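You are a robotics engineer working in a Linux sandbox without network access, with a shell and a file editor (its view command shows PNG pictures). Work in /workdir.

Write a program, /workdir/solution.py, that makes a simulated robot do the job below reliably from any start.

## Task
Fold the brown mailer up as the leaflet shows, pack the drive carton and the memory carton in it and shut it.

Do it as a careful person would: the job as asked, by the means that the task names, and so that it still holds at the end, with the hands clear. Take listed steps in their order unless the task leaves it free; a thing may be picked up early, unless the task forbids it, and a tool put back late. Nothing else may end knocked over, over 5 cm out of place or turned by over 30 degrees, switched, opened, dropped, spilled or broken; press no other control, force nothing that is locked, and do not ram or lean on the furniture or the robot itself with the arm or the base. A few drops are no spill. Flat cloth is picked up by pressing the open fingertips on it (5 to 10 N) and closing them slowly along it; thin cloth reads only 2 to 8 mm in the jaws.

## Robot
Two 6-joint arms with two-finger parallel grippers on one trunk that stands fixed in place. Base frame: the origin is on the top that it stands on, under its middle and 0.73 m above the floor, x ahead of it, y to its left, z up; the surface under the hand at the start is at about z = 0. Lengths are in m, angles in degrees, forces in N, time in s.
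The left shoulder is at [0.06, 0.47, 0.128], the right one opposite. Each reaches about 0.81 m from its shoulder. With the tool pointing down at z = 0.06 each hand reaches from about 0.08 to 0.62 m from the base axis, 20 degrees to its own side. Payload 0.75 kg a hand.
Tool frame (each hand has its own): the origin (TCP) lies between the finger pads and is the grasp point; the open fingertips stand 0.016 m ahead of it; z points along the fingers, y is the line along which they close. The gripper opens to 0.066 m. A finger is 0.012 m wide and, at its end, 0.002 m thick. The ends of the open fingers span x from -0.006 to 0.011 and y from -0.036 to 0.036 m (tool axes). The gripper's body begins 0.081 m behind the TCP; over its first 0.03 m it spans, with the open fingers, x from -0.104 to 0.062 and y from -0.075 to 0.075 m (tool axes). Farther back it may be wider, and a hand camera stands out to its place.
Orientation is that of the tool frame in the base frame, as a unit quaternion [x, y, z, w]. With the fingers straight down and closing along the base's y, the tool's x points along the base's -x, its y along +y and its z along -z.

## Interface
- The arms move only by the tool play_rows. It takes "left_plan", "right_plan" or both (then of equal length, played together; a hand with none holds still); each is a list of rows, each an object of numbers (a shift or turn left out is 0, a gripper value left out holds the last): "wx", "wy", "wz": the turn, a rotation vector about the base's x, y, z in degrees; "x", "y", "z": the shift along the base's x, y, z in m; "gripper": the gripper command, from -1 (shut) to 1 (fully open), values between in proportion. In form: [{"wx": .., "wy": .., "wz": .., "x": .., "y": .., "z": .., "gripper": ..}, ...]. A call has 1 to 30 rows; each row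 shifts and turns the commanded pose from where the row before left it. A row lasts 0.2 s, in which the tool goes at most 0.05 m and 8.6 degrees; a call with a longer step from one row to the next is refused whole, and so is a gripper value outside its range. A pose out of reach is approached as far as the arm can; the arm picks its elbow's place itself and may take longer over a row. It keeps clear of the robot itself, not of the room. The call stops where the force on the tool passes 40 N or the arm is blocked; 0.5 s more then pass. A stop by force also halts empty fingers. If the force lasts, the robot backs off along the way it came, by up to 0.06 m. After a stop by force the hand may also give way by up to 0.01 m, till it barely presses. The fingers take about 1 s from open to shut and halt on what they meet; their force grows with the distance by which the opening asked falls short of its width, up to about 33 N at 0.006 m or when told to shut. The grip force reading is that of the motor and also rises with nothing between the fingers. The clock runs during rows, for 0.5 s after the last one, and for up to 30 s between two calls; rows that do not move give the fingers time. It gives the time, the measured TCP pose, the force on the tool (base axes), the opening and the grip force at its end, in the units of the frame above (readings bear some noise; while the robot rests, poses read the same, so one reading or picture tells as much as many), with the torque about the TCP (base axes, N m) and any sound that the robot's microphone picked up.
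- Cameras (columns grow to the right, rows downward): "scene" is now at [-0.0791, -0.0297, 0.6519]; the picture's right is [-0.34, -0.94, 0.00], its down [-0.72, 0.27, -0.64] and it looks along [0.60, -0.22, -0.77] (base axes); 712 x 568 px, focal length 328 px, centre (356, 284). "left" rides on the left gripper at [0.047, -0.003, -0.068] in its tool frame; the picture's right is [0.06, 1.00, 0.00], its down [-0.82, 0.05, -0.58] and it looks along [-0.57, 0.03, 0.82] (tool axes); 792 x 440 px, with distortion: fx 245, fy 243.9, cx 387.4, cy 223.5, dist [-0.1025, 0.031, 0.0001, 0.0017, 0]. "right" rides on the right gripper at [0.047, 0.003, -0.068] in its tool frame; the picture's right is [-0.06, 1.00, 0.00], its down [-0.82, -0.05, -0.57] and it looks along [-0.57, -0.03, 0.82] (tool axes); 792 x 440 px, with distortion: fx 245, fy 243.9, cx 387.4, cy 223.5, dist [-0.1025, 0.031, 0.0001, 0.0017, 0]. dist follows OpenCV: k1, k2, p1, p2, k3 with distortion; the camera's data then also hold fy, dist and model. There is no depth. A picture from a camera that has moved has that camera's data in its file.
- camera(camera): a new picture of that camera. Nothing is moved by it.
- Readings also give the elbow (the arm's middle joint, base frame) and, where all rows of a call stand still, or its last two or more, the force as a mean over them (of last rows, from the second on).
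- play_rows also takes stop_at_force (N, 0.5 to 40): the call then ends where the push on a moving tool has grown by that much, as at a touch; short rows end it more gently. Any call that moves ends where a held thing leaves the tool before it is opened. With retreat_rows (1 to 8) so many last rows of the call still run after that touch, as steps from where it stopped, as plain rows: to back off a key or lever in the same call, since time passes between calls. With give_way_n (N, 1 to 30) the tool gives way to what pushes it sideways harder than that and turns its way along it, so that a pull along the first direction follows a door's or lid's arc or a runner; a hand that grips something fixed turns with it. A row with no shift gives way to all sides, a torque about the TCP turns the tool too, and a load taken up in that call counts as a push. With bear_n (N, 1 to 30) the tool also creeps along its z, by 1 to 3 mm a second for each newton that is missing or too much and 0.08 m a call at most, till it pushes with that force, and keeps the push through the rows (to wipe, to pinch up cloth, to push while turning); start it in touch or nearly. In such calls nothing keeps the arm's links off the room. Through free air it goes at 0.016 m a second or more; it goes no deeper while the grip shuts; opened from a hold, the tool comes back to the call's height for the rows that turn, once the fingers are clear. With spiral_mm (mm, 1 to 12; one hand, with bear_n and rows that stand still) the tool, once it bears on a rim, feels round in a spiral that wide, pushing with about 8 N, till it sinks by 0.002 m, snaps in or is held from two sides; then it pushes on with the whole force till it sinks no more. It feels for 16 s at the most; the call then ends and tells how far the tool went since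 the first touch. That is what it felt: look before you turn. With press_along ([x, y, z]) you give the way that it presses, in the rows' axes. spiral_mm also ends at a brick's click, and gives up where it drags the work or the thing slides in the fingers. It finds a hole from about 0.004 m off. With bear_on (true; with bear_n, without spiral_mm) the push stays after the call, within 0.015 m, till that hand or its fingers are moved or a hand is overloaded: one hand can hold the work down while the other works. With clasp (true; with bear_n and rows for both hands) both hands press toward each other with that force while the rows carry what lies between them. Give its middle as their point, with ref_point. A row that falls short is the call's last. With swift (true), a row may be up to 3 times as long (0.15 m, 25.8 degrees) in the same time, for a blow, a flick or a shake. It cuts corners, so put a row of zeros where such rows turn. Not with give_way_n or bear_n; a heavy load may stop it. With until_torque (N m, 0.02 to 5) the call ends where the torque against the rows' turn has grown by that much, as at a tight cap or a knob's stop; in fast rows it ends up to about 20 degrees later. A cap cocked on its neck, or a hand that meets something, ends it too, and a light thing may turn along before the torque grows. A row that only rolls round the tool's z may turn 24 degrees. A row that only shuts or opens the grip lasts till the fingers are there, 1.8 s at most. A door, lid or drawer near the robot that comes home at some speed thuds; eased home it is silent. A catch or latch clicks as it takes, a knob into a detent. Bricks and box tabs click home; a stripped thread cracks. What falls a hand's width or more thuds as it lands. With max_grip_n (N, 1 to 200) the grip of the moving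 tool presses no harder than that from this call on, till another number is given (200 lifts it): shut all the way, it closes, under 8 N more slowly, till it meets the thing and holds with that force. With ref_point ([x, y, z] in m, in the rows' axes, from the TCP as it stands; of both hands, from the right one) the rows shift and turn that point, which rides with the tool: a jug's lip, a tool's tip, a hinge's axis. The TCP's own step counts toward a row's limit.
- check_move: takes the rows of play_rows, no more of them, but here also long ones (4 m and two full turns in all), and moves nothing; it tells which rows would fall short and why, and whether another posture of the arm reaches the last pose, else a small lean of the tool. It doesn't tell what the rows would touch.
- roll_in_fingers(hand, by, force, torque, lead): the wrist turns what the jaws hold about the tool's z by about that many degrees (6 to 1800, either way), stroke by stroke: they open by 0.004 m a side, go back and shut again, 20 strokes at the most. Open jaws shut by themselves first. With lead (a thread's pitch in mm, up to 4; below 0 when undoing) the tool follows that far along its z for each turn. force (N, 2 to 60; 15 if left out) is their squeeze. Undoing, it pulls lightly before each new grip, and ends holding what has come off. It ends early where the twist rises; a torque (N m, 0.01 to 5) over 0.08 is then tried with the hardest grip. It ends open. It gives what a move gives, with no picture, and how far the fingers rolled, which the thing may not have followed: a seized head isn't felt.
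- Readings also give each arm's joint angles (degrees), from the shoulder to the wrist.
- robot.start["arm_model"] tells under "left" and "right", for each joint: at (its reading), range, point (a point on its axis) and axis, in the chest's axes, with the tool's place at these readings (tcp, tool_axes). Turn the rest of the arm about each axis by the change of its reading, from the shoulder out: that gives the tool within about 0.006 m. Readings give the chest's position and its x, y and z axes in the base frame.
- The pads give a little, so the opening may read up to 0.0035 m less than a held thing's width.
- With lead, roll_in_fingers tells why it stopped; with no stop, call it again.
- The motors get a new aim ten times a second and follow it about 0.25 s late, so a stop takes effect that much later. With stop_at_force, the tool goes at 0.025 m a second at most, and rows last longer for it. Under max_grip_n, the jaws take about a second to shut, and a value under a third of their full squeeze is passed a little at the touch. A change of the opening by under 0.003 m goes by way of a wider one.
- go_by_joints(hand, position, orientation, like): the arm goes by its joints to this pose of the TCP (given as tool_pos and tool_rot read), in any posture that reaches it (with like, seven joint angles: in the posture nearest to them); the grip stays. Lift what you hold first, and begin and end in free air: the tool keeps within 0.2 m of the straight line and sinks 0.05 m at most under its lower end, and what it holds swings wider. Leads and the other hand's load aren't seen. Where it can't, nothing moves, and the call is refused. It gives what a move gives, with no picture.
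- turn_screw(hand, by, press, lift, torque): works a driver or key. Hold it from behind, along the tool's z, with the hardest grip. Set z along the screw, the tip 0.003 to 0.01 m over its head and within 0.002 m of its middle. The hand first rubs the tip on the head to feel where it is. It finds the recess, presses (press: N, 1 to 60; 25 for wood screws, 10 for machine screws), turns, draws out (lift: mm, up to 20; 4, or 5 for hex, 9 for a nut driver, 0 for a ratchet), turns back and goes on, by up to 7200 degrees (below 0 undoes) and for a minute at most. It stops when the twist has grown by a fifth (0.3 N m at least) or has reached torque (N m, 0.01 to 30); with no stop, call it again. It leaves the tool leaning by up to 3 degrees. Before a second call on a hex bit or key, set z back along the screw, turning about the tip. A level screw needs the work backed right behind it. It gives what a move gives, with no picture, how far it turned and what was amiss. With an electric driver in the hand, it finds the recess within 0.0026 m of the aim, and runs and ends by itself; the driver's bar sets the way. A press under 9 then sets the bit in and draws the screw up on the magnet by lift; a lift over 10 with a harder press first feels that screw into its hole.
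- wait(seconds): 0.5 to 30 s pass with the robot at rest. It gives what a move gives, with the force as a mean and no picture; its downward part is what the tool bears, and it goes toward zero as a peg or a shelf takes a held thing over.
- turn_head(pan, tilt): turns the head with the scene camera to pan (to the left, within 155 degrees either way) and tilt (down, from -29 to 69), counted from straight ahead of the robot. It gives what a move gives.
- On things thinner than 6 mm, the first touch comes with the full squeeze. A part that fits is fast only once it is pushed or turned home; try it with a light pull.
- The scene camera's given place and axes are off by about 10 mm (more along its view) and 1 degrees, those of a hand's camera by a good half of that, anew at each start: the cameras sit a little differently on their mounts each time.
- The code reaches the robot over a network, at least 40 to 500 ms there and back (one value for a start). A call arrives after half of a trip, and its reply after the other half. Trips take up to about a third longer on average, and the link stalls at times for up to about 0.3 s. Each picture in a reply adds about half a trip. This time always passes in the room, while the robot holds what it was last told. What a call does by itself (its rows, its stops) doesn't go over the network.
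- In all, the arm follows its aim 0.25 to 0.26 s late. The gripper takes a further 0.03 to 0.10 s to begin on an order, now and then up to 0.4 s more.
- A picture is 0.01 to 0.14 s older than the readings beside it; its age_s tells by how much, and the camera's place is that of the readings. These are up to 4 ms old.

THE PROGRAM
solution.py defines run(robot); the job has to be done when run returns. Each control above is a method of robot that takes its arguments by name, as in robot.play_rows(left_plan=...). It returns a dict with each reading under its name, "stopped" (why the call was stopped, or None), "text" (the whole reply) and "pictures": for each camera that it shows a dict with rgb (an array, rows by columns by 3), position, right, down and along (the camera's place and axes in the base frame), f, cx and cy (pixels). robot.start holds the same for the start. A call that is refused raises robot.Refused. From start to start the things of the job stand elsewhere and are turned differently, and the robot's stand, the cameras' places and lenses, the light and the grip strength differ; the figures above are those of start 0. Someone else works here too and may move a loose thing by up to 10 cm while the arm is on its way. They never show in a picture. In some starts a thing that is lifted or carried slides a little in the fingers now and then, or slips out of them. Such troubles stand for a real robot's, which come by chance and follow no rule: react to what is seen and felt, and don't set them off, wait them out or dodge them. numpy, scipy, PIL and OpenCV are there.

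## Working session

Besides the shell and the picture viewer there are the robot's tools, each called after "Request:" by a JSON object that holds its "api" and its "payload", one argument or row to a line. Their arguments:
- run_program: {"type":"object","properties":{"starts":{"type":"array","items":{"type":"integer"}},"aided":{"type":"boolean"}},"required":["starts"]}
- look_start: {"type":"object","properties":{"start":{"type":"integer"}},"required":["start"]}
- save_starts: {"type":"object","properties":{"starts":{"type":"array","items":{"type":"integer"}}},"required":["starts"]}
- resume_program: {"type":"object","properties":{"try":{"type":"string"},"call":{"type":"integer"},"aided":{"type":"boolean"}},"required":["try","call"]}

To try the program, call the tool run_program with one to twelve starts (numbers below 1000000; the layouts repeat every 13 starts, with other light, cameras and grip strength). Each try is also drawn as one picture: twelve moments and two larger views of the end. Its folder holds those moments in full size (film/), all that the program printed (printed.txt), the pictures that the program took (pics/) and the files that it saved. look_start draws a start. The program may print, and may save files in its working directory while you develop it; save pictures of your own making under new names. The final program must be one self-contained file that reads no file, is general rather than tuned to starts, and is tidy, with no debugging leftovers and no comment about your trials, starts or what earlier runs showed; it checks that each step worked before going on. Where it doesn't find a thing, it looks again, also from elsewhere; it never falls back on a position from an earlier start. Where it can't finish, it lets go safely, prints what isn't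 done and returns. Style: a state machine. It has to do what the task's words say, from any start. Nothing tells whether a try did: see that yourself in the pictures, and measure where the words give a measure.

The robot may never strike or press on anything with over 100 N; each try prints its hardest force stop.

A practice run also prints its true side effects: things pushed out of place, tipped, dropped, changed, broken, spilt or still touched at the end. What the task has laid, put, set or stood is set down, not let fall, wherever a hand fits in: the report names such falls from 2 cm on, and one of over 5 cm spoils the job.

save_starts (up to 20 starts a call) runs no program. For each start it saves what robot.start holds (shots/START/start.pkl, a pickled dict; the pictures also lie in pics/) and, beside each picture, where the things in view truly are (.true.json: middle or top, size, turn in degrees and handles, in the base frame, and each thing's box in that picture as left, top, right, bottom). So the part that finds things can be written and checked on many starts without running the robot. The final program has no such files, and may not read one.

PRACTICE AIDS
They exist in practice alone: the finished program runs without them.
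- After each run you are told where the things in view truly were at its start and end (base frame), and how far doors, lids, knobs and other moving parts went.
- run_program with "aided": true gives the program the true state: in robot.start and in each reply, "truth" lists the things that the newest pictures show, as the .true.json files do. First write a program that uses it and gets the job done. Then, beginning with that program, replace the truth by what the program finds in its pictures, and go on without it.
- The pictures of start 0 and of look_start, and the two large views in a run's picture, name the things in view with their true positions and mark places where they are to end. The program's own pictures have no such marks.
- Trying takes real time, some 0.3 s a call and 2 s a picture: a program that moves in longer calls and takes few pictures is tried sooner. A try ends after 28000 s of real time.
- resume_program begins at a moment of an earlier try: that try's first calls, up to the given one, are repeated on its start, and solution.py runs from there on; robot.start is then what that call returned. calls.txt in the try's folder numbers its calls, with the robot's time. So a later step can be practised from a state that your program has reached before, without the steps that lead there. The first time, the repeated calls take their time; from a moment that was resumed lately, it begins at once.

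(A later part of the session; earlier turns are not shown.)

Request:
{"api": "run_program", "payload": {
  "starts": [0,1,2,4,6,8],
  "aided": true
}}

```text
start 0: the program ran to its end; ended at 601 s after 341 calls; force stops 0; side effects: none; picture: runs/084_start0/film.png
truly, at the start (base frame, m): brown mailer middle [0.326, 0.081, 0.002], turned 98.0 degrees; drive carton middle [0.239, -0.296, 0.013], turned -128.0 degrees; brown mailer inside top [0.322, 0.081, 0.003], turned 98.0 degrees; memory carton middle [0.318, -0.357, 0.013], turned -128.0 degrees; brown mailer left outer wall middle [0.344, -0.047, 0.002], turned to -0.0 degrees (shut 90.0, open 0.0); brown mailer front wall middle [0.415, 0.095, 0.002], turned to 0.0 degrees (shut 90.0, open 0.0); brown mailer left front ear middle [0.431, -0.025, 0.002], turned to -0.0 degrees (shut 90.0, open 0.0); brown mailer left wall top middle [0.35, -0.082, 0.002], turned to 0.0 degrees (shut 90.0, open 0.0); brown mailer back wall middle [0.236, 0.068, 0.002], turned to -0.0 degrees (shut 90.0, open 0.0); brown mailer left back ear middle [0.255, -0.051, 0.002], turned to 0.0 degrees (shut 90.0, open 0.0); brown mailer left inner wall middle [0.355, -0.116, 0.002], turned to 0.0 degrees (shut 90.0, open 0.0); brown mailer right outer wall middle [0.307, 0.21, 0.002], turned to -0.0 degrees (shut 90.0, open 0.0); brown mailer right front ear middle [0.396, 0.214, 0.002], turned to -0.0 degrees (shut 90.0, open 0.0); brown mailer left lid wing middle [0.163, -0.054, 0.002], turned to 0.0 degrees (shut 90.0, open 0.0); brown mailer lid middle [0.148, 0.055, 0.002], turned to -0.0 degrees (shut 90.0, open 0.0); brown mailer right back ear middle [0.22, 0.188, 0.002], turned to 0.0 degrees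 (shut 90.0, open 0.0)
truly, at the end (base frame, m): brown mailer middle [0.147, -0.006, 0.002], turned 94.0 degrees; drive carton middle [0.149, 0.025, 0.012], turned -175.0 degrees; memory carton middle [0.153, -0.044, 0.012], turned -177.0 degrees; order tray middle [0.278, -0.326, 0.006], turned -128.0 degrees; brown mailer left wall top middle [0.154, -0.101, 0.065], turned to 79.3 degrees (shut 90.0, open 0.0); brown mailer right wall top middle [0.139, 0.089, 0.065], turned to 80.4 degrees (shut 90.0, open 0.0); brown mailer left front ear middle [0.19, -0.098, 0.034], turned to 89.5 degrees (shut 90.0, open 0.0); brown mailer right front ear middle [0.175, 0.091, 0.034], turned to 89.5 degrees (shut 90.0, open 0.0); brown mailer left lid wing middle [0.158, -0.093, 0.057], turned to 88.7 degrees (shut 90.0, open 0.0); brown mailer right lid wing middle [0.145, 0.082, 0.057], turned to 88.7 degrees (shut 90.0, open 0.0); brown mailer left outer wall middle [0.154, -0.104, 0.033], turned to 89.6 degrees (shut 90.0, open 0.0); brown mailer left inner wall middle [0.154, -0.097, 0.035], turned to 99.9 degrees (shut 90.0, open 0.0); brown mailer right outer wall middle [0.139, 0.092, 0.033], turned to 89.6 degrees (shut 90.0, open 0.0); brown mailer right inner wall middle [0.14, 0.085, 0.035], turned to 98.9 degrees (shut 90.0, open 0.0); brown mailer left back ear middle [0.122, -0.103, 0.031], turned to 89.5 degrees (shut 90.0, open 0.0); brown mailer right back ear middle [0.107, 0.086, 0.031], turned to 89.5 degrees (shut 90.0, open 0.0)
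truly, parts that move: brown mailer left outer wall turns from 90 (shut) to 0 (open) degrees: -0 at the start, -0.4 to 90.4 on the way, 89.6 at the end; brown mailer front wall turns from 90 (shut) to 0 (open) degrees: 0 at the start, 0 to 93.6 on the way, 84.2 at the end; brown mailer left front ear turns from 90 (shut) to 0 (open) degrees: -0 at the start, -7 to 165.5 on the way, 89.5 at the end; brown mailer left wall top turns from 90 (shut) to 0 (open) degrees: 0 at the start, 0 to 99.5 on the way, 79.3 at the end; brown mailer back wall turns from 90 (shut) to 0 (open) degrees: -0 at the start, -0.1 to 129.7 on the way, 91.2 at the end; brown mailer left back ear turns from 90 (shut) to 0 (open) degrees: 0 at the start, -4.6 to 163 on the way, 89.5 at the end; brown mailer left inner wall turns from 90 (shut) to 0 (open) degrees: 0 at the start, 0 to 109.6 on the way, 99.9 at the end; brown mailer right outer wall turns from 90 (shut) to 0 (open) degrees: -0 at the start, -5.7 to 90.4 on the way, 89.6 at the end
shut_lid: the lid does not stay shut

start 1: the program ran to its end; ended at 465 s after 191 calls; force stops 3, the hardest at 40 N; side effects: mailer right side is still touched; mailer right inner is still touched; mailer left side is still touched; mailer left inner is still touched; picture: runs/084_start1/film.png
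truly, at the start (base frame, m): brown mailer middle [0.221, 0.018, 0.002], turned 58.0 degrees; drive carton middle [0.23, -0.295, 0.013], turned -134.0 degrees; brown mailer inside top [0.218, 0.02, 0.003], turned 58.0 degrees; memory carton middle [0.302, -0.365, 0.013], turned -134.0 degrees; order tray middle [0.266, -0.33, 0.006], turned -134.0 degrees; brown mailer left front ear middle [0.232, -0.132, 0.002], turned to -0.0 degrees (shut 90.0, open 0.0); brown mailer right inner wall middle [0.327, 0.187, 0.002], turned to 0.0 degrees (shut 90.0, open 0.0); brown mailer left inner wall middle [0.115, -0.15, 0.002], turned to 0.0 degrees (shut 90.0, open 0.0); brown mailer right wall top middle [0.309, 0.158, 0.002], turned to 0.0 degrees (shut 90.0, open 0.0); brown mailer left wall top middle [0.133, -0.121, 0.002], turned to 0.0 degrees (shut 90.0, open 0.0); brown mailer left outer wall middle [0.152, -0.092, 0.002], turned to -0.0 degrees (shut 90.0, open 0.0); brown mailer right back ear middle [0.21, 0.168, 0.002], turned to 0.0 degrees (shut 90.0, open 0.0); brown mailer right outer wall middle [0.29, 0.128, 0.002], turned to -0.0 degrees (shut 90.0, open 0.0)
truly, at the end (base frame, m): brown mailer middle [0.314, 0.028, 0.07], turned 92.0 degrees; drive carton middle [0.23, -0.295, 0.013], turned -134.0 degrees; brown mailer inside top [0.312, 0.028, 0.066], turned 92.0 degrees; memory carton middle [0.302, -0.365, 0.013], turned -134.0 degrees; brown mailer left outer wall middle [0.285, -0.071, 0.065], turned to 89.7 degrees (shut 90.0, open 0.0); brown mailer left inner wall middle [0.283, -0.065, 0.065], turned to 100.2 degrees (shut 90.0, open 0.0); brown mailer right wall top middle [0.248, 0.121, 0.08], turned to 77.4 degrees (shut 90.0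, open 0.0); brown mailer left back ear middle [0.284, -0.065, 0.032], turned to 89.5 degrees (shut 90.0, open 0.0); brown mailer right inner wall middle [0.278, 0.118, 0.078], turned to 101.8 degrees (shut 90.0, open 0.0); brown mailer right outer wall middle [0.279, 0.125, 0.078], turned to 89.7 degrees (shut 90.0, open 0.0); brown mailer left front ear middle [0.286, -0.07, 0.101], turned to 89.5 degrees (shut 90.0, open 0.0); brown mailer right front ear middle [0.281, 0.12, 0.114], turned to 89.5 degrees (shut 90.0, open 0.0); brown mailer left wall top middle [0.253, -0.069, 0.067], turned to 80.1 degrees (shut 90.0, open 0.0); brown mailer right back ear middle [0.279, 0.124, 0.045], turned to 89.5 degrees (shut 90.0, open 0.0); brown mailer right lid wing middle [0.186, 0.138, 0.027], turned to 0.9 degrees (shut 90.0, open 0.0); brown mailer back wall middle [0.278, 0.031, 0.013], turned to 90.1 degrees (shut 90.0, open 0.0)
truly, parts that move: brown mailer left front ear turns from 90 (shut) to 0 (open) degrees: -0 at the start, -1.5 to 166 on the way, 89.5 at the end; brown mailer right inner wall turns from 90 (shut) to 0 (open) degrees: 0 at the start, 0 to 109.5 on the way, 101.8 at the end; brown mailer left inner wall turns from 90 (shut) to 0 (open) degrees: 0 at the start, 0 to 110.9 on the way, 100.2 at the end; brown mailer right wall top turns from 90 (shut) to 0 (open) degrees: 0 at the start, 0 to 91.4 on the way, 77.4 at the end; brown mailer left wall top turns from 90 (shut) to 0 (open) degrees: 0 at the start, -0.1 to 94.3 on the way, 80.1 at the end; brown mailer left outer wall turns from 90 (shut) to 0 (open) degrees: -0 at the start, -1.1 to 90.4 on the way, 89.7 at the end; brown mailer right back ear turns from 90 (shut) to 0 (open) degrees: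 0 at the start, 0 to 155.4 on the way, 89.5 at the end; brown mailer right outer wall turns from 90 (shut) to 0 (open) degrees: -0 at the start, -5.8 to 90.4 on the way, 89.7 at the end
set_down: a hand does not get where it should: stopped in row 3 (left hand): the force on the tool passed its limit at 40 N

start 2: the program ran to its end; ended at 15 s after 7 calls; force stops 0; side effects: none; picture: runs/084_start2/film.png
truly, at the start (base frame, m): brown mailer middle [0.324, 0.054, 0.002], turned 74.0 degrees; drive carton middle [0.316, -0.419, 0.013], turned 103.0 degrees; brown mailer inside top [0.32, 0.056, 0.003], turned 74.0 degrees; memory carton middle [0.218, -0.441, 0.013], turned 103.0 degrees; brown mailer left outer wall middle [0.288, -0.071, 0.002], turned to -0.0 degrees (shut 90.0, open 0.0); brown mailer back wall middle [0.236, 0.079, 0.002], turned to -0.0 degrees (shut 90.0, open 0.0); brown mailer left back ear middle [0.205, -0.038, 0.002], turned to 0.0 degrees (shut 90.0, open 0.0); brown mailer left wall top middle [0.279, -0.104, 0.002], turned to 0.0 degrees (shut 90.0, open 0.0); brown mailer front wall middle [0.41, 0.03, 0.002], turned to 0.0 degrees (shut 90.0, open 0.0); brown mailer left front ear middle [0.376, -0.086, 0.002], turned to -0.0 degrees (shut 90.0, open 0.0); brown mailer left inner wall middle [0.269, -0.137, 0.002], turned to 0.0 degrees (shut 90.0, open 0.0); brown mailer lid middle [0.151, 0.104, 0.002], turned to -0.0 degrees (shut 90.0, open 0.0); brown mailer left lid wing middle [0.12, -0.002, 0.002], turned to 0.0 degrees (shut 90.0, open 0.0); brown mailer right outer wall middle [0.359, 0.18, 0.002], turned to -0.0 degrees (shut 90.0, open 0.0); brown mailer right back ear middle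 [0.271, 0.195, 0.002], turned to 0.0 degrees (shut 90.0, open 0.0); brown mailer right front ear middle [0.443, 0.147, 0.002], turned to -0.0 degrees (shut 90.0, open 0.0)
truly, at the end (base frame, m): brown mailer middle [0.324, 0.054, 0.002], turned 74.0 degrees; drive carton middle [0.316, -0.419, 0.013], turned 103.0 degrees; brown mailer inside top [0.32, 0.056, 0.003], turned 74.0 degrees; memory carton middle [0.218, -0.441, 0.013], turned 103.0 degrees; brown mailer right lid wing middle [0.181, 0.21, 0.002], turned to 0.0 degrees (shut 90.0, open 0.0); brown mailer right back ear middle [0.271, 0.195, 0.002], turned to 0.0 degrees (shut 90.0, open 0.0); brown mailer left inner wall middle [0.269, -0.137, 0.002], turned to 0.0 degrees (shut 90.0, open 0.0); brown mailer right wall top middle [0.369, 0.213, 0.002], turned to 0.0 degrees (shut 90.0, open 0.0); brown mailer right inner wall middle [0.378, 0.246, 0.002], turned to 0.0 degrees (shut 90.0, open 0.0); brown mailer right outer wall middle [0.359, 0.18, 0.002], turned to -0.0 degrees (shut 90.0, open 0.0); brown mailer left wall top middle [0.279, -0.104, 0.002], turned to 0.0 degrees (shut 90.0, open 0.0); brown mailer lid middle [0.151, 0.104, 0.002], turned to -0.0 degrees (shut 90.0, open 0.0); brown mailer back wall middle [0.236, 0.079, 0.002], turned to -0.0 degrees (shut 90.0, open 0.0); brown mailer left outer wall middle [0.288, -0.071, 0.002], turned to -0.0 degrees (shut 90.0, open 0.0); order tray middle [0.267, -0.43, 0.006], turned 103.0 degrees; brown mailer tuck flap middle [0.069, 0.127, 0.002], turned to -0.0 degrees (shut 90.0, open 0.0)
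truly, parts that move: brown mailer left outer wall turns from 90 (shut) to 0 (open) degrees: -0 at the start, -0 to -0 on the way, -0 at the end; brown mailer back wall turns from 90 (shut) to 0 (open) degrees: -0 at the start, -0 to -0 on the way, -0 at the end; brown mailer left back ear turns from 90 (shut) to 0 (open) degrees: 0 at the start, 0 to 0 on the way, 0 at the end; brown mailer left wall top turns from 90 (shut) to 0 (open) degrees: 0 at the start, 0 to 0 on the way, 0 at the end; brown mailer front wall turns from 90 (shut) to 0 (open) degrees: 0 at the start, 0 to 0 on the way, 0 at the end; brown mailer left front ear turns from 90 (shut) to 0 (open) degrees: -0 at the start, -0 to -0 on the way, -0 at the end; brown mailer left inner wall turns from 90 (shut) to 0 (open) degrees: 0 at the start, 0 to 0 on the way, 0 at the end; brown mailer lid turns from 90 (shut) to 0 (open) degrees: -0 at the start, -0 to -0 on the way, -0 at the end
survey: a hand does not get where it should: stopped in row 3 (left hand): the arm was blocked (upper arm on something outside); the commanded pose is now the measured one

start 4: the program ran to its end; ended at 281 s after 121 calls; force stops 3, the hardest at 40 N; side effects: mailer front is still touched; mailer left side is still touched; mailer left roll is still touched; picture: runs/084_start4/film.png
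truly, at the start (base frame, m): brown mailer middle [0.24, 0.087, 0.002], turned 93.0 degrees; drive carton middle [0.236, -0.3, 0.013], turned -154.0 degrees; brown mailer inside top [0.236, 0.087, 0.003], turned 93.0 degrees; memory carton middle [0.28, -0.39, 0.013], turned -154.0 degrees; brown mailer left front ear middle [0.336, -0.029, 0.002], turned to -0.0 degrees (shut 90.0, open 0.0); brown mailer left outer wall middle [0.247, -0.043, 0.002], turned to -0.0 degrees (shut 90.0, open 0.0); brown mailer left wall top middle [0.249, -0.077, 0.002], turned to 0.0 degrees (shut 90.0, open 0.0); brown mailer front wall middle [0.33, 0.092, 0.002], turned to 0.0 degrees (shut 90.0, open 0.0); brown mailer left inner wall middle [0.251, -0.112, 0.002], turned to 0.0 degrees (shut 90.0, open 0.0); brown mailer left back ear middle [0.158, -0.039, 0.002], turned to 0.0 degrees (shut 90.0, open 0.0); brown mailer back wall middle [0.149, 0.082, 0.002], turned to -0.0 degrees (shut 90.0, open 0.0); brown mailer right front ear middle [0.322, 0.213, 0.002], turned to -0.0 degrees (shut 90.0, open 0.0); brown mailer right outer wall middle [0.232, 0.217, 0.002], turned to -0.0 degrees (shut 90.0, open 0.0); order tray middle [0.258, -0.345, 0.006], turned -154.0 degrees; brown mailer left lid wing middle [0.066, -0.033, 0.002], turned to 0.0 degrees (shut 90.0, open 0.0); brown mailer lid middle [0.061, 0.077, 0.002], turned to -0.0 degrees (shut 90.0, open 0.0)
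truly, at the end (base frame, m): brown mailer middle [0.346, 0.066, 0.061], turned 81.0 degrees; drive carton middle [0.236, -0.3, 0.013], turned -154.0 degrees; brown mailer inside top [0.344, 0.066, 0.057], turned 81.0 degrees; memory carton middle [0.28, -0.39, 0.013], turned -154.0 degrees; brown mailer left wall top middle [0.264, -0.019, 0.06], turned to 1.1 degrees (shut 90.0, open 0.0); brown mailer left outer wall middle [0.298, -0.025, 0.06], turned to 90.6 degrees (shut 90.0, open 0.0); brown mailer front wall middle [0.315, 0.071, 0.12], turned to 88.2 degrees (shut 90.0, open 0.0); brown mailer left back ear middle [0.301, -0.02, 0.028], turned to 97.0 degrees (shut 90.0, open 0.0); brown mailer left inner wall middle [0.23, -0.013, 0.06], turned to -0.5 degrees (shut 90.0, open 0.0); brown mailer left front ear middle [0.3, -0.019, 0.094], turned to 97.2 degrees (shut 90.0, open 0.0); brown mailer right front ear middle [0.334, 0.183, 0.102], turned to 44.2 degrees (shut 90.0, open 0.0); brown mailer left lid wing middle [0.208, -0.023, 0.002], turned to 1.3 degrees (shut 90.0, open 0.0); brown mailer right outer wall middle [0.367, 0.194, 0.06], turned to -0.3 degrees (shut 90.0, open 0.0); brown mailer back wall middle [0.315, 0.071, 0.002], turned to 90.2 degrees (shut 90.0, open 0.0); brown mailer right wall top middle [0.373, 0.229, 0.06], turned to -0.0 degrees (shut 90.0, open 0.0); brown mailer right back ear middle [0.336, 0.19, 0.002], turned to 0.4 degrees (shut 90.0, open 0.0)
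truly, parts that move: brown mailer left front ear turns from 90 (shut) to 0 (open) degrees: -0 at the start, -0 to 168.2 on the way, 97.2 at the end; brown mailer left outer wall turns from 90 (shut) to 0 (open) degrees: -0 at the start, -0.3 to 90.7 on the way, 90.6 at the end; brown mailer left wall top turns from 90 (shut) to 0 (open) degrees: 0 at the start, -1.2 to 10.6 on the way, 1.1 at the end; brown mailer front wall turns from 90 (shut) to 0 (open) degrees: 0 at the start, -0.2 to 93.2 on the way, 88.2 at the end; brown mailer left inner wall turns from 90 (shut) to 0 (open) degrees: 0 at the start, -3.4 to 9.2 on the way, -0.5 at the end; brown mailer left back ear turns from 90 (shut) to 0 (open) degrees: 0 at the start, -1.6 to 150.2 on the way, 97 at the end; brown mailer back wall turns from 90 (shut) to 0 (open) degrees: -0 at the start, -0.1 to 125.6 on the way, 90.2 at the end; brown mailer right front ear turns from 90 (shut) to 0 (open) degrees: -0 at the start, -0 to 80.6 on the way, 44.2 at the end
roll_inner: a hand does not get where it should: stopped in row 7 (right hand): the force on the tool passed its limit at 40 N

start 6: the program ran to its end; ended at 282 s after 136 calls; force stops 4, the hardest at 40 N; side effects: mailer front is still touched; mailer left side is still touched; picture: runs/084_start6/film.png
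truly, at the start (base frame, m): brown mailer middle [0.252, 0.035, 0.002], turned 128.0 degrees; drive carton middle [0.238, -0.41, 0.013], turned 0.0 degrees; brown mailer inside top [0.249, 0.033, 0.003], turned 128.0 degrees; memory carton middle [0.238, -0.31, 0.013], turned 0.0 degrees; order tray middle [0.238, -0.36, 0.006], turned 0.0 degrees; brown mailer left lid wing middle [0.18, -0.163, 0.002], turned to 0.0 degrees (shut 90.0, open 0.0); brown mailer left inner wall middle [0.376, -0.121, 0.002], turned to 0.0 degrees (shut 90.0, open 0.0); brown mailer left back ear middle [0.258, -0.115, 0.002], turned to 0.0 degrees (shut 90.0, open 0.0); brown mailer left wall top middle [0.355, -0.094, 0.002], turned to 0.0 degrees (shut 90.0, open 0.0); brown mailer left outer wall middle [0.333, -0.067, 0.002], turned to -0.0 degrees (shut 90.0, open 0.0); brown mailer right front ear middle [0.247, 0.185, 0.002], turned to -0.0 degrees (shut 90.0, open 0.0); brown mailer lid middle [0.112, -0.077, 0.002], turned to -0.0 degrees (shut 90.0, open 0.0); brown mailer tuck flap middle [0.045, -0.13, 0.002], turned to -0.0 degrees (shut 90.0, open 0.0); brown mailer back wall middle [0.181, -0.021, 0.002], turned to -0.0 degrees (shut 90.0, open 0.0); brown mailer left front ear middle [0.398, -0.004, 0.002], turned to -0.0 degrees (shut 90.0, open 0.0)
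truly, at the end (base frame, m): brown mailer middle [0.31, 0.066, 0.062], turned 71.0 degrees; drive carton middle [0.238, -0.41, 0.013], turned 0.0 degrees; memory carton middle [0.238, -0.31, 0.013], turned 0.0 degrees; brown mailer left outer wall middle [0.248, -0.022, 0.061], turned to 79.9 degrees (shut 90.0, open 0.0); brown mailer front wall middle [0.279, 0.077, 0.118], turned to 92.1 degrees (shut 90.0, open 0.0); brown mailer left wall top middle [0.213, -0.018, 0.06], turned to -13.8 degrees (shut 90.0, open 0.0); brown mailer left back ear middle [0.253, -0.015, 0.029], turned to 89.1 degrees (shut 90.0, open 0.0); brown mailer left front ear middle [0.252, -0.014, 0.093], turned to 90.8 degrees (shut 90.0, open 0.0); brown mailer left inner wall middle [0.18, -0.027, 0.06], turned to -10.7 degrees (shut 90.0, open 0.0); brown mailer right front ear middle [0.317, 0.184, 0.099], turned to 44.1 degrees (shut 90.0, open 0.0); brown mailer left lid wing middle [0.162, -0.001, 0.004], turned to 2.2 degrees (shut 90.0, open 0.0); brown mailer right outer wall middle [0.351, 0.189, 0.061], turned to 0.9 degrees (shut 90.0, open 0.0); brown mailer back wall middle [0.282, 0.075, 0.002], turned to 91.4 degrees (shut 90.0, open 0.0); brown mailer right back ear middle [0.322, 0.19, 0.002], turned to 0.7 degrees (shut 90.0, open 0.0); brown mailer lid middle [0.198, 0.103, 0.002], turned to 0.3 degrees (shut 90.0, open 0.0); brown mailer right wall top middle [0.362, 0.223, 0.06], turned to 0.1 degrees (shut 90.0, open 0.0)
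truly, parts that move: brown mailer left lid wing turns from 90 (shut) to 0 (open) degrees: 0 at the start, -0.3 to 2.2 on the way, 2.2 at the end; brown mailer left inner wall turns from 90 (shut) to 0 (open) degrees: 0 at the start, -13.9 to 8.5 on the way, -10.7 at the end; brown mailer left back ear turns from 90 (shut) to 0 (open) degrees: 0 at the start, -2.1 to 147.8 on the way, 89.1 at the end; brown mailer left wall top turns from 90 (shut) to 0 (open) degrees: 0 at the start, -16 to 9.7 on the way, -13.8 at the end; brown mailer left outer wall turns from 90 (shut) to 0 (open) degrees: -0 at the start, -4.5 to 86.4 on the way, 79.9 at the end; brown mailer right front ear turns from 90 (shut) to 0 (open) degrees: -0 at the start, -0.1 to 80.8 on the way, 44.1 at the end; brown mailer lid turns from 90 (shut) to 0 (open) degrees: -0 at the start, -0.3 to 6.8 on the way, 0.3 at the end; brown mailer tuck flap turns from 90 (shut) to 0 (open) degrees: -0 at the start, -0 to -0 on the way, 0 at the end
roll_inner: a hand does not get where it should: stopped in row 4 (right hand): the force on the tool passed its limit at 40 N

start 8: the program ran to its end; ended at 261 s after 120 calls; force stops 2, the hardest at 40 N; side effects: mailer front is still touched; mailer left roll is still touched; mailer left inner is still touched; picture: runs/084_start8/film.png
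truly, at the start (base frame, m): brown mailer middle [0.331, 0.002, 0.002], turned 82.0 degrees; drive carton middle [0.315, -0.391, 0.013], turned 81.0 degrees; brown mailer inside top [0.327, 0.003, 0.003], turned 82.0 degrees; memory carton middle [0.216, -0.375, 0.013], turned 81.0 degrees; order tray middle [0.266, -0.383, 0.006], turned 81.0 degrees; brown mailer right inner wall middle [0.357, 0.2, 0.002], turned to 0.0 degrees (shut 90.0, open 0.0); brown mailer left inner wall middle [0.304, -0.195, 0.002], turned to 0.0 degrees (shut 90.0, open 0.0); brown mailer left wall top middle [0.309, -0.161, 0.002], turned to 0.0 degrees (shut 90.0, open 0.0); brown mailer right wall top middle [0.353, 0.166, 0.002], turned to 0.0 degrees (shut 90.0, open 0.0); brown mailer left outer wall middle [0.313, -0.127, 0.002], turned to -0.0 degrees (shut 90.0, open 0.0); brown mailer right outer wall middle [0.348, 0.131, 0.002], turned to -0.0 degrees (shut 90.0, open 0.0); brown mailer left front ear middle [0.403, -0.13, 0.002], turned to -0.0 degrees (shut 90.0, open 0.0); brown mailer right front ear middle [0.435, 0.11, 0.002], turned to -0.0 degrees (shut 90.0, open 0.0); brown mailer right back ear middle [0.259, 0.134, 0.002], turned to 0.0 degrees (shut 90.0, open 0.0); brown mailer left back ear middle [0.226, -0.106, 0.002], turned to 0.0 degrees (shut 90.0, open 0.0)
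truly, at the end (base frame, m): brown mailer middle [0.363, 0.063, 0.061], turned 85.0 degrees; drive carton middle [0.315, -0.391, 0.013], turned 81.0 degrees; brown mailer inside top [0.361, 0.063, 0.057], turned 85.0 degrees; memory carton middle [0.216, -0.375, 0.013], turned 81.0 degrees; brown mailer left wall top middle [0.289, -0.054, 0.06], turned to 2.2 degrees (shut 90.0, open 0.0); brown mailer front wall middle [0.33, 0.066, 0.12], turned to 88.9 degrees (shut 90.0, open 0.0); brown mailer left inner wall middle [0.256, -0.063, 0.06], turned to -1.6 degrees (shut 90.0, open 0.0); brown mailer left outer wall middle [0.323, -0.044, 0.061], turned to 68.5 degrees (shut 90.0, open 0.0); brown mailer left front ear middle [0.322, -0.03, 0.094], turned to 87.7 degrees (shut 90.0, open 0.0); brown mailer left back ear middle [0.325, -0.03, 0.029], turned to 88.6 degrees (shut 90.0, open 0.0); brown mailer right front ear middle [0.342, 0.179, 0.101], turned to 44.3 degrees (shut 90.0, open 0.0); brown mailer left lid wing middle [0.233, -0.036, 0.003], turned to 1.9 degrees (shut 90.0, open 0.0); brown mailer right outer wall middle [0.373, 0.192, 0.061], turned to 2.4 degrees (shut 90.0, open 0.0); brown mailer back wall middle [0.332, 0.065, 0.002], turned to 91.2 degrees (shut 90.0, open 0.0); brown mailer right wall top middle [0.375, 0.227, 0.06], turned to 0.1 degrees (shut 90.0, open 0.0); brown mailer right back ear middle [0.345, 0.186, 0.002], turned to 0.4 degrees (shut 90.0, open 0.0)
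truly, parts that move: brown mailer right inner wall turns from 90 (shut) to 0 (open) degrees: 0 at the start, 0 to 0.1 on the way, 0.1 at the end; brown mailer left inner wall turns from 90 (shut) to 0 (open) degrees: 0 at the start, -1.6 to 8.9 on the way, -1.6 at the end; brown mailer left wall top turns from 90 (shut) to 0 (open) degrees: 0 at the start, -0.1 to 10.4 on the way, 2.2 at the end; brown mailer right wall top turns from 90 (shut) to 0 (open) degrees: 0 at the start, 0 to 0.1 on the way, 0.1 at the end; brown mailer left outer wall turns from 90 (shut) to 0 (open) degrees: -0 at the start, -0.3 to 87.1 on the way, 68.5 at the end; brown mailer right outer wall turns from 90 (shut) to 0 (open) degrees: -0 at the start, -1.5 to 2.4 on the way, 2.4 at the end; brown mailer left front ear turns from 90 (shut) to 0 (open) degrees: -0 at the start, -1 to 165.2 on the way, 87.7 at the end; brown mailer right front ear turns from 90 (shut) to 0 (open) degrees: -0 at the start, -0 to 81.3 on the way, 44.3 at the end
roll_inner: a hand does not get where it should: stopped in row 4 (left hand): the force on the tool passed its limit at 40 N
```

```bash
cd /workdir; awk 'NR%6==1' /tmp/mon.txt | head -24 | tr '\n' ';'; echo; grep -h '==' runs/084_start0/log.txt | tr '\n' ';'; echo; sed -n '/== set_down/,$p' runs/084_start0/log.txt | sed -E 's/  */ /g; s/\[ /[/g'
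```

```text
23:32:16 337 0.21 0;23:34:16 1822 3.99 0;23:36:17 1586 1.37 0;23:38:17 1646 0.79 0;23:40:17 892 0.80 0;23:42:17 879 0.22 0;23:44:17 869 0.18 0;23:46:18 610 0.04 0;23:48:18 609 0.11 0;
0 == survey clock 0;22 == align clock 38;30 == lift_ear clock 68;41 == raise_front clock 85;55 == grip_front clock 117;61 == raise_back clock 128;75 == fold_ears clock 160;104 == lay_back clock 224;111 == raise_side clock 238;119 == roll_inner clock 256;139 == hand_over clock 296;150 == fold_ears clock 315;163 == lay_back clock 346;165 == raise_side clock 350;173 == roll_inner clock 368;193 == set_down clock 408;201 == press_tabs clock 425;201 == pack clock 425;231 == pack clock 464;260 == fold_wings clock 501;278 == fold_flap clock 524;316 == shut_lid clock 569;341 == end clock 601;
193 == set_down clock 408
194 mv set_down+2 L[16 99 88] e[1 1 -2] F[-7 -15 -6] o24.5
195 mv set_down+3 L[66 226 99] e[6 -4 -1] F[-11 -3 -1] o0.3
196 look set_down+4 fit 1.20 (412 -5 y-5.6 t90 l0 r-0) err [0 1 -1] [1 0 0] F=85/77 l.top=80/80
197 mv set_down+5 R[-31 -112 106] e[3 -2 0] r[-1 -1 1] F[0 -15 10] o8.4/33
198 mv set_down+6 R[-17 -99 31] e[0 -1 3] r[-1 0 -1] F[-10 -13 1] o24.5
199 mv set_down+7 R[20 -99 96] e[1 -1 -3] r[0 0 0] F[-9 -11 -3] o24.5
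200 mv set_down+8 R[57 -200 152] e[-3 0 2] r[0 1 0] F[10 10 3] o24.5
201 look set_down+10 fit 1.27 (253 -7 y0.1 t0 l0 r0) err [2 -1 0] [0 0 0] l.in=99/100
201 == press_tabs clock 425
201 == pack clock 425
202 mv pack+3 L[19 307 187] e[2 1 -3] F[-10 6 -8] o0.3 R[16 -292 191] e[0 1 1] F[9 8 2] o24.5
203 look pack+4 fit 1.27 (253 -7 y0.0 t0 l0 r0) err [2 -1 0] [0 0 0]
208 mv pack+7 R[3 -274 135] e[1 3 1] F[-7 -9 -3] o66.0
213 mv pack+7 R[4 -273 67] e[3 0 3] F[-6 -5 -5] o66.0
218 mv pack+11 R[6 -269 37] e[2 1 3] F[-2 -3 -7] o66.0
219 mv pack+12 R[-1 -275 7] e[-4 -5 -3] F[2 1 7] o66.0
220 mv pack+13 R[-1 -274 6] e[-5 -4 -4] F[0 0 6] o52.2
221 mv pack+17 R[43 -147 122] e[3 3 -3] F[-8 -11 -5] o52.2
224 mv pack+18 R[15 31 82] e[0 1 0] F[-4 -10 -8] o52.2
225 look pack+18 fit 1.23 (253 -7 y0.0 t0 l0 r0) err [2 -1 0] [0 0 0]
226 mv pack+20 R[13 26 36] e[-2 -4 -4] F[1 4 6] o52.2
227 mv pack+21 R[13 30 11] e[0 0 -1] F[2 4 5] o52.2
228 mv pack+22 R[13 29 10] e[0 -1 -2] F[1 0 4] o60.4
229 mv pack+23 R[32 33 112] e[2 3 2] F[-12 -23 -6] o60.4
230 look pack+24 fit 1.25 (253 -7 y0.0 t0 l0 r0) err [1 -1 0] [0 0 0]
231 mv pack+25 R[38 -173 150] e[-2 -3 0] F[8 12 3] o60.4
231 == pack clock 464
232 mv pack+3 L[15 306 188] e[-3 -1 -2] F[10 -8 3] o0.3 R[13 -291 193] e[-4 2 3] F[9 7 4] o60.4
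233 look pack+4 fit 1.28 (253 -7 y0.0 t0 l0 r0) err [2 -1 0] [0 0 0]
236 mv pack+7 R[83 -337 134] e[1 0 0] F[-10 -5 -2] o66.1
241 mv pack+7 R[84 -332 68] e[2 2 4] F[0 -1 -9] o66.1
246 mv pack+11 R[84 -333 37] e[3 1 3] F[0 0 -8] o66.1
247 mv pack+12 R[79 -335 9] e[-2 -1 -1] F[2 1 7] o66.1
248 mv pack+13 R[79 -335 9] e[-3 -1 -1] F[0 0 7] o43.9
249 mv pack+17 R[48 -147 125] e[8 3 0] F[-9 -11 -4] o43.9
253 mv pack+18 R[15 -35 82] e[0 0 0] F[2 5 -7] o43.9
254 look pack+18 fit 1.20 (253 -7 y0.1 t0 l0 r0) err [2 -1 0] [0 0 0]
255 mv pack+20 R[13 -38 43] e[-2 -3 3] F[2 3 6] o43.9
256 mv pack+21 R[13 -34 12] e[0 1 0] F[3 3 5] o43.9
257 mv pack+22 R[12 -34 11] e[-1 1 -1] F[2 3 5] o51.8
258 mv pack+23 R[33 -33 109] e[3 2 -1] F[0 0 -8] o51.8
259 look pack+24 fit 1.25 (253 -7 y-0.0 t0 l0 r0) err [2 -1 0] [0 0 0]
260 mv pack+25 R[39 -171 152] e[-1 -1 2] F[7 12 4] o51.8
260 == fold_wings clock 501
261 mv fold_wings+2 L[20 306 190] e[3 -1 0] F[-9 6 -8] o0.3 R[16 -291 191] e[-1 2 1] F[8 7 4] o51.8
262 true (247 -8 y0.0 t0 l0 r0)
263 look fold_wings+3 fit 1.27 (253 -7 y0.0 t0 l0 r0) err [2 -1 0] [0 0 0]
266 mv fold_wings+5 L[-58 125 185] e[-1 0 1] F[-1 0 -9] o40.1 R[-58 -125 182] e[-1 0 -2] F[2 3 6] o40.0
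267 true (247 -8 y-0.6 t0 l0 r0)
268 look fold_wings+5 fit 1.21 (253 -7 y0.1 t0 l0 r0) err [2 -2 0] [0 0 1]
270 mv fold_wings+7 L[-59 117 139] e[-1 -1 0] F[-4 14 -2] o40.1 R[-58 -117 141] e[0 1 1] F[1 1 7] o40.0
271 true (247 -8 y-0.6 t0 l0 r0)
272 mv fold_wings+8 L[-59 116 140] e[-1 -2 0] F[-4 14 0] o1.7/33 R[-58 -117 140] e[0 1 1] F[0 2 10] o2.0/33
273 true (248 -8 y0.6 t0 l0 r0)
274 mv fold_wings+13 L[-42 84 143] e[1 0 1] F[-5 19 -6] o1.8/33 R[-42 -83 143] e[1 1 1] F[-6 -18 -5] o2.0/33
275 true (224 -3 y-1.7 t2 l0 r0) Lid=-4 l.w=93 r.w=95
276 mv fold_wings+13 L[16 86 86] e[-1 0 2] F[-18 24 5] o1.8/33 R[18 -86 83] e[1 0 -1] F[-16 -22 1] o2.1/33
277 true (223 -2 y-1.0 t0 l0 r0) l.w=90 r.w=91
278 look fold_wings+14 fit 1.26 (231 -0 y-0.3 t0 l0 r0) err [2 -1 0] [0 0 0]
278 == fold_flap clock 524
279 mv leave_wing+2 L[16 83 84] e[-2 -3 -1] F[-7 9 2] o35.7
280 true (222 -1 y0.0 t1 l-1 r0) l.w=88
281 mv leave_wing+4 L[48 82 102] e[-4 -4 0] F[-21 20 0] o35.7
282 true (222 0 y-0.0 t1 l-1 r0) Lid=52
283 mv leave_wing+5 L[48 159 95] e[-4 2 -7] F[19 -15 -5] o35.7
284 true (222 0 y-0.0 t1 l-1 r0)
286 mv fold_flap+10 L[54 107 147] e[1 -1 0] F[-7 7 9] o49.9
287 true (222 1 y-0.0 t0 l0 r0)
288 mv fold_flap+12 L[60 69 151] e[-1 0 -2] F[-7 9 5] o49.9
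289 true (222 1 y-0.0 t0 l0 r0)
290 mv fold_flap+13 L[60 67 151] e[-1 -2 -2] F[-6 7 7] o1.6/33
291 true (223 0 y-0.0 t0 l0 r-1)
292 mv leave_wing+2 R[20 -83 83] e[1 3 -2] F[-1 -3 2] o35.6
293 true (223 0 y-0.0 t0 l0 r0) r.w=88
294 mv leave_wing+4 R[51 -82 102] e[-2 4 0] F[-19 -17 0] o35.6
295 true (223 0 y-0.0 t0 l0 r0)
296 mv leave_wing+5 R[51 -156 96] e[-2 -1 -6] F[17 13 -3] o35.6
297 true (223 0 y-0.0 t0 l0 r0)
301 mv fold_flap+16 R[-33 2 106] e[1 2 4] F[2 1 -7] o0.2
302 true (224 -1 y-0.0 t0 l0 r0)
306 mv fold_flap+17 R[-29 2 96] e[0 2 1] F[1 0 -9] o0.2
307 true (224 -1 y-0.0 t0 l0 r0)
308 mv fold_flap+18 L[49 69 108] e[-1 0 -2] F[-1 1 -6] o2.0/33
309 true (210 3 y0.6 t3 l0 r1) Flap=78
310 mv fold_flap+19 L[58 70 129] e[-4 1 -4] F[2 0 8] o1.9/33
311 true (213 4 y-0.6 t1 l0 r0) Lid=52 Flap=43
312 mv fold_flap+20 L[58 69 129] e[-5 0 -4] F[0 1 0] o39.9
313 true (213 4 y-0.6 t0 l0 r0) Lid=50 Flap=39
314 mv fold_flap+21 L[51 112 135] e[-1 -1 1] F[8 -9 -10] o39.9
315 true (214 4 y-0.6 t0 l0 r0)
316 look fold_flap+22 fit 1.23 (221 6 y-0.1 t0 l0 r0) err [3 0 0] [0 0 0]
316 == shut_lid clock 569
319 mv shut_lid+7 L[71 -1 149] e[-1 -1 -1] F[13 -12 0] o0.0
320 true (213 1 y-1.7 t0 l0 r0)
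324 mv shut_lid+9 L[47 -1 97] e[-1 -1 0] F[-13 13 0] o0.0
325 true (182 0 y1.1 t0 l0 r0) Lid=64 Flap=56
326 look shut_lid+10 fit 1.31 (189 2 y1.0 t0 l0 r0) err [3 0 0] [0 0 0] Lid=64/56 Flap=56/97
328 mv shut_lid+11 L[50 0 75] e[0 0 1] F[12 -11 -4] o0.0 R[-23 1 85] e[0 1 -1] F[-2 -13 -2] o0.2
329 true (147 -4 y4.0 t0 l0 r0) Lid=77 Flap=43
330 mv shut_lid+12 L[53 -2 79] e[-1 -2 7] F[-12 13 -1] o0.0 R[-22 1 78] e[-3 1 2] F[-1 5 8] o0.2
331 true (147 -5 y4.0 t0 l0 r0) Lid=82 Flap=39
333 mv shut_lid+13 L[40 59 117] e[0 -1 2] F[1 2 -7] o0.0
334 true (147 -6 y4.0 t0 l0 r0)
335 mv shut_lid+14 L[43 62 60] e[1 2 2] F[4 -2 8] o0.0
336 true (147 -6 y4.6 t0 l0 r0) Flap=42
337 mv shut_lid+15 L[42 61 99] e[0 1 -1] F[-2 0 -10] o0.0 R[-27 2 106] e[-2 2 -4] F[1 0 -10] o0.2
338 true (147 -6 y4.6 t0 l0 r0) Lid=74 Flap=39
339 mv shut_lid+16 L[83 288 196] e[-3 -8 6] F[0 -1 -10] o0.0 R[76 -304 192] e[0 -1 2] F[1 1 -8] o0.2
340 true (147 -6 y4.0 t0 l0 r0)
341 look shut_lid+17 fit 1.31 (154 -5 y4.6 t0 l0 r0) err [3 -2 0] [0 0 0]
PRINT shut_lid: the lid does not stay shut
341 == end clock 601
```

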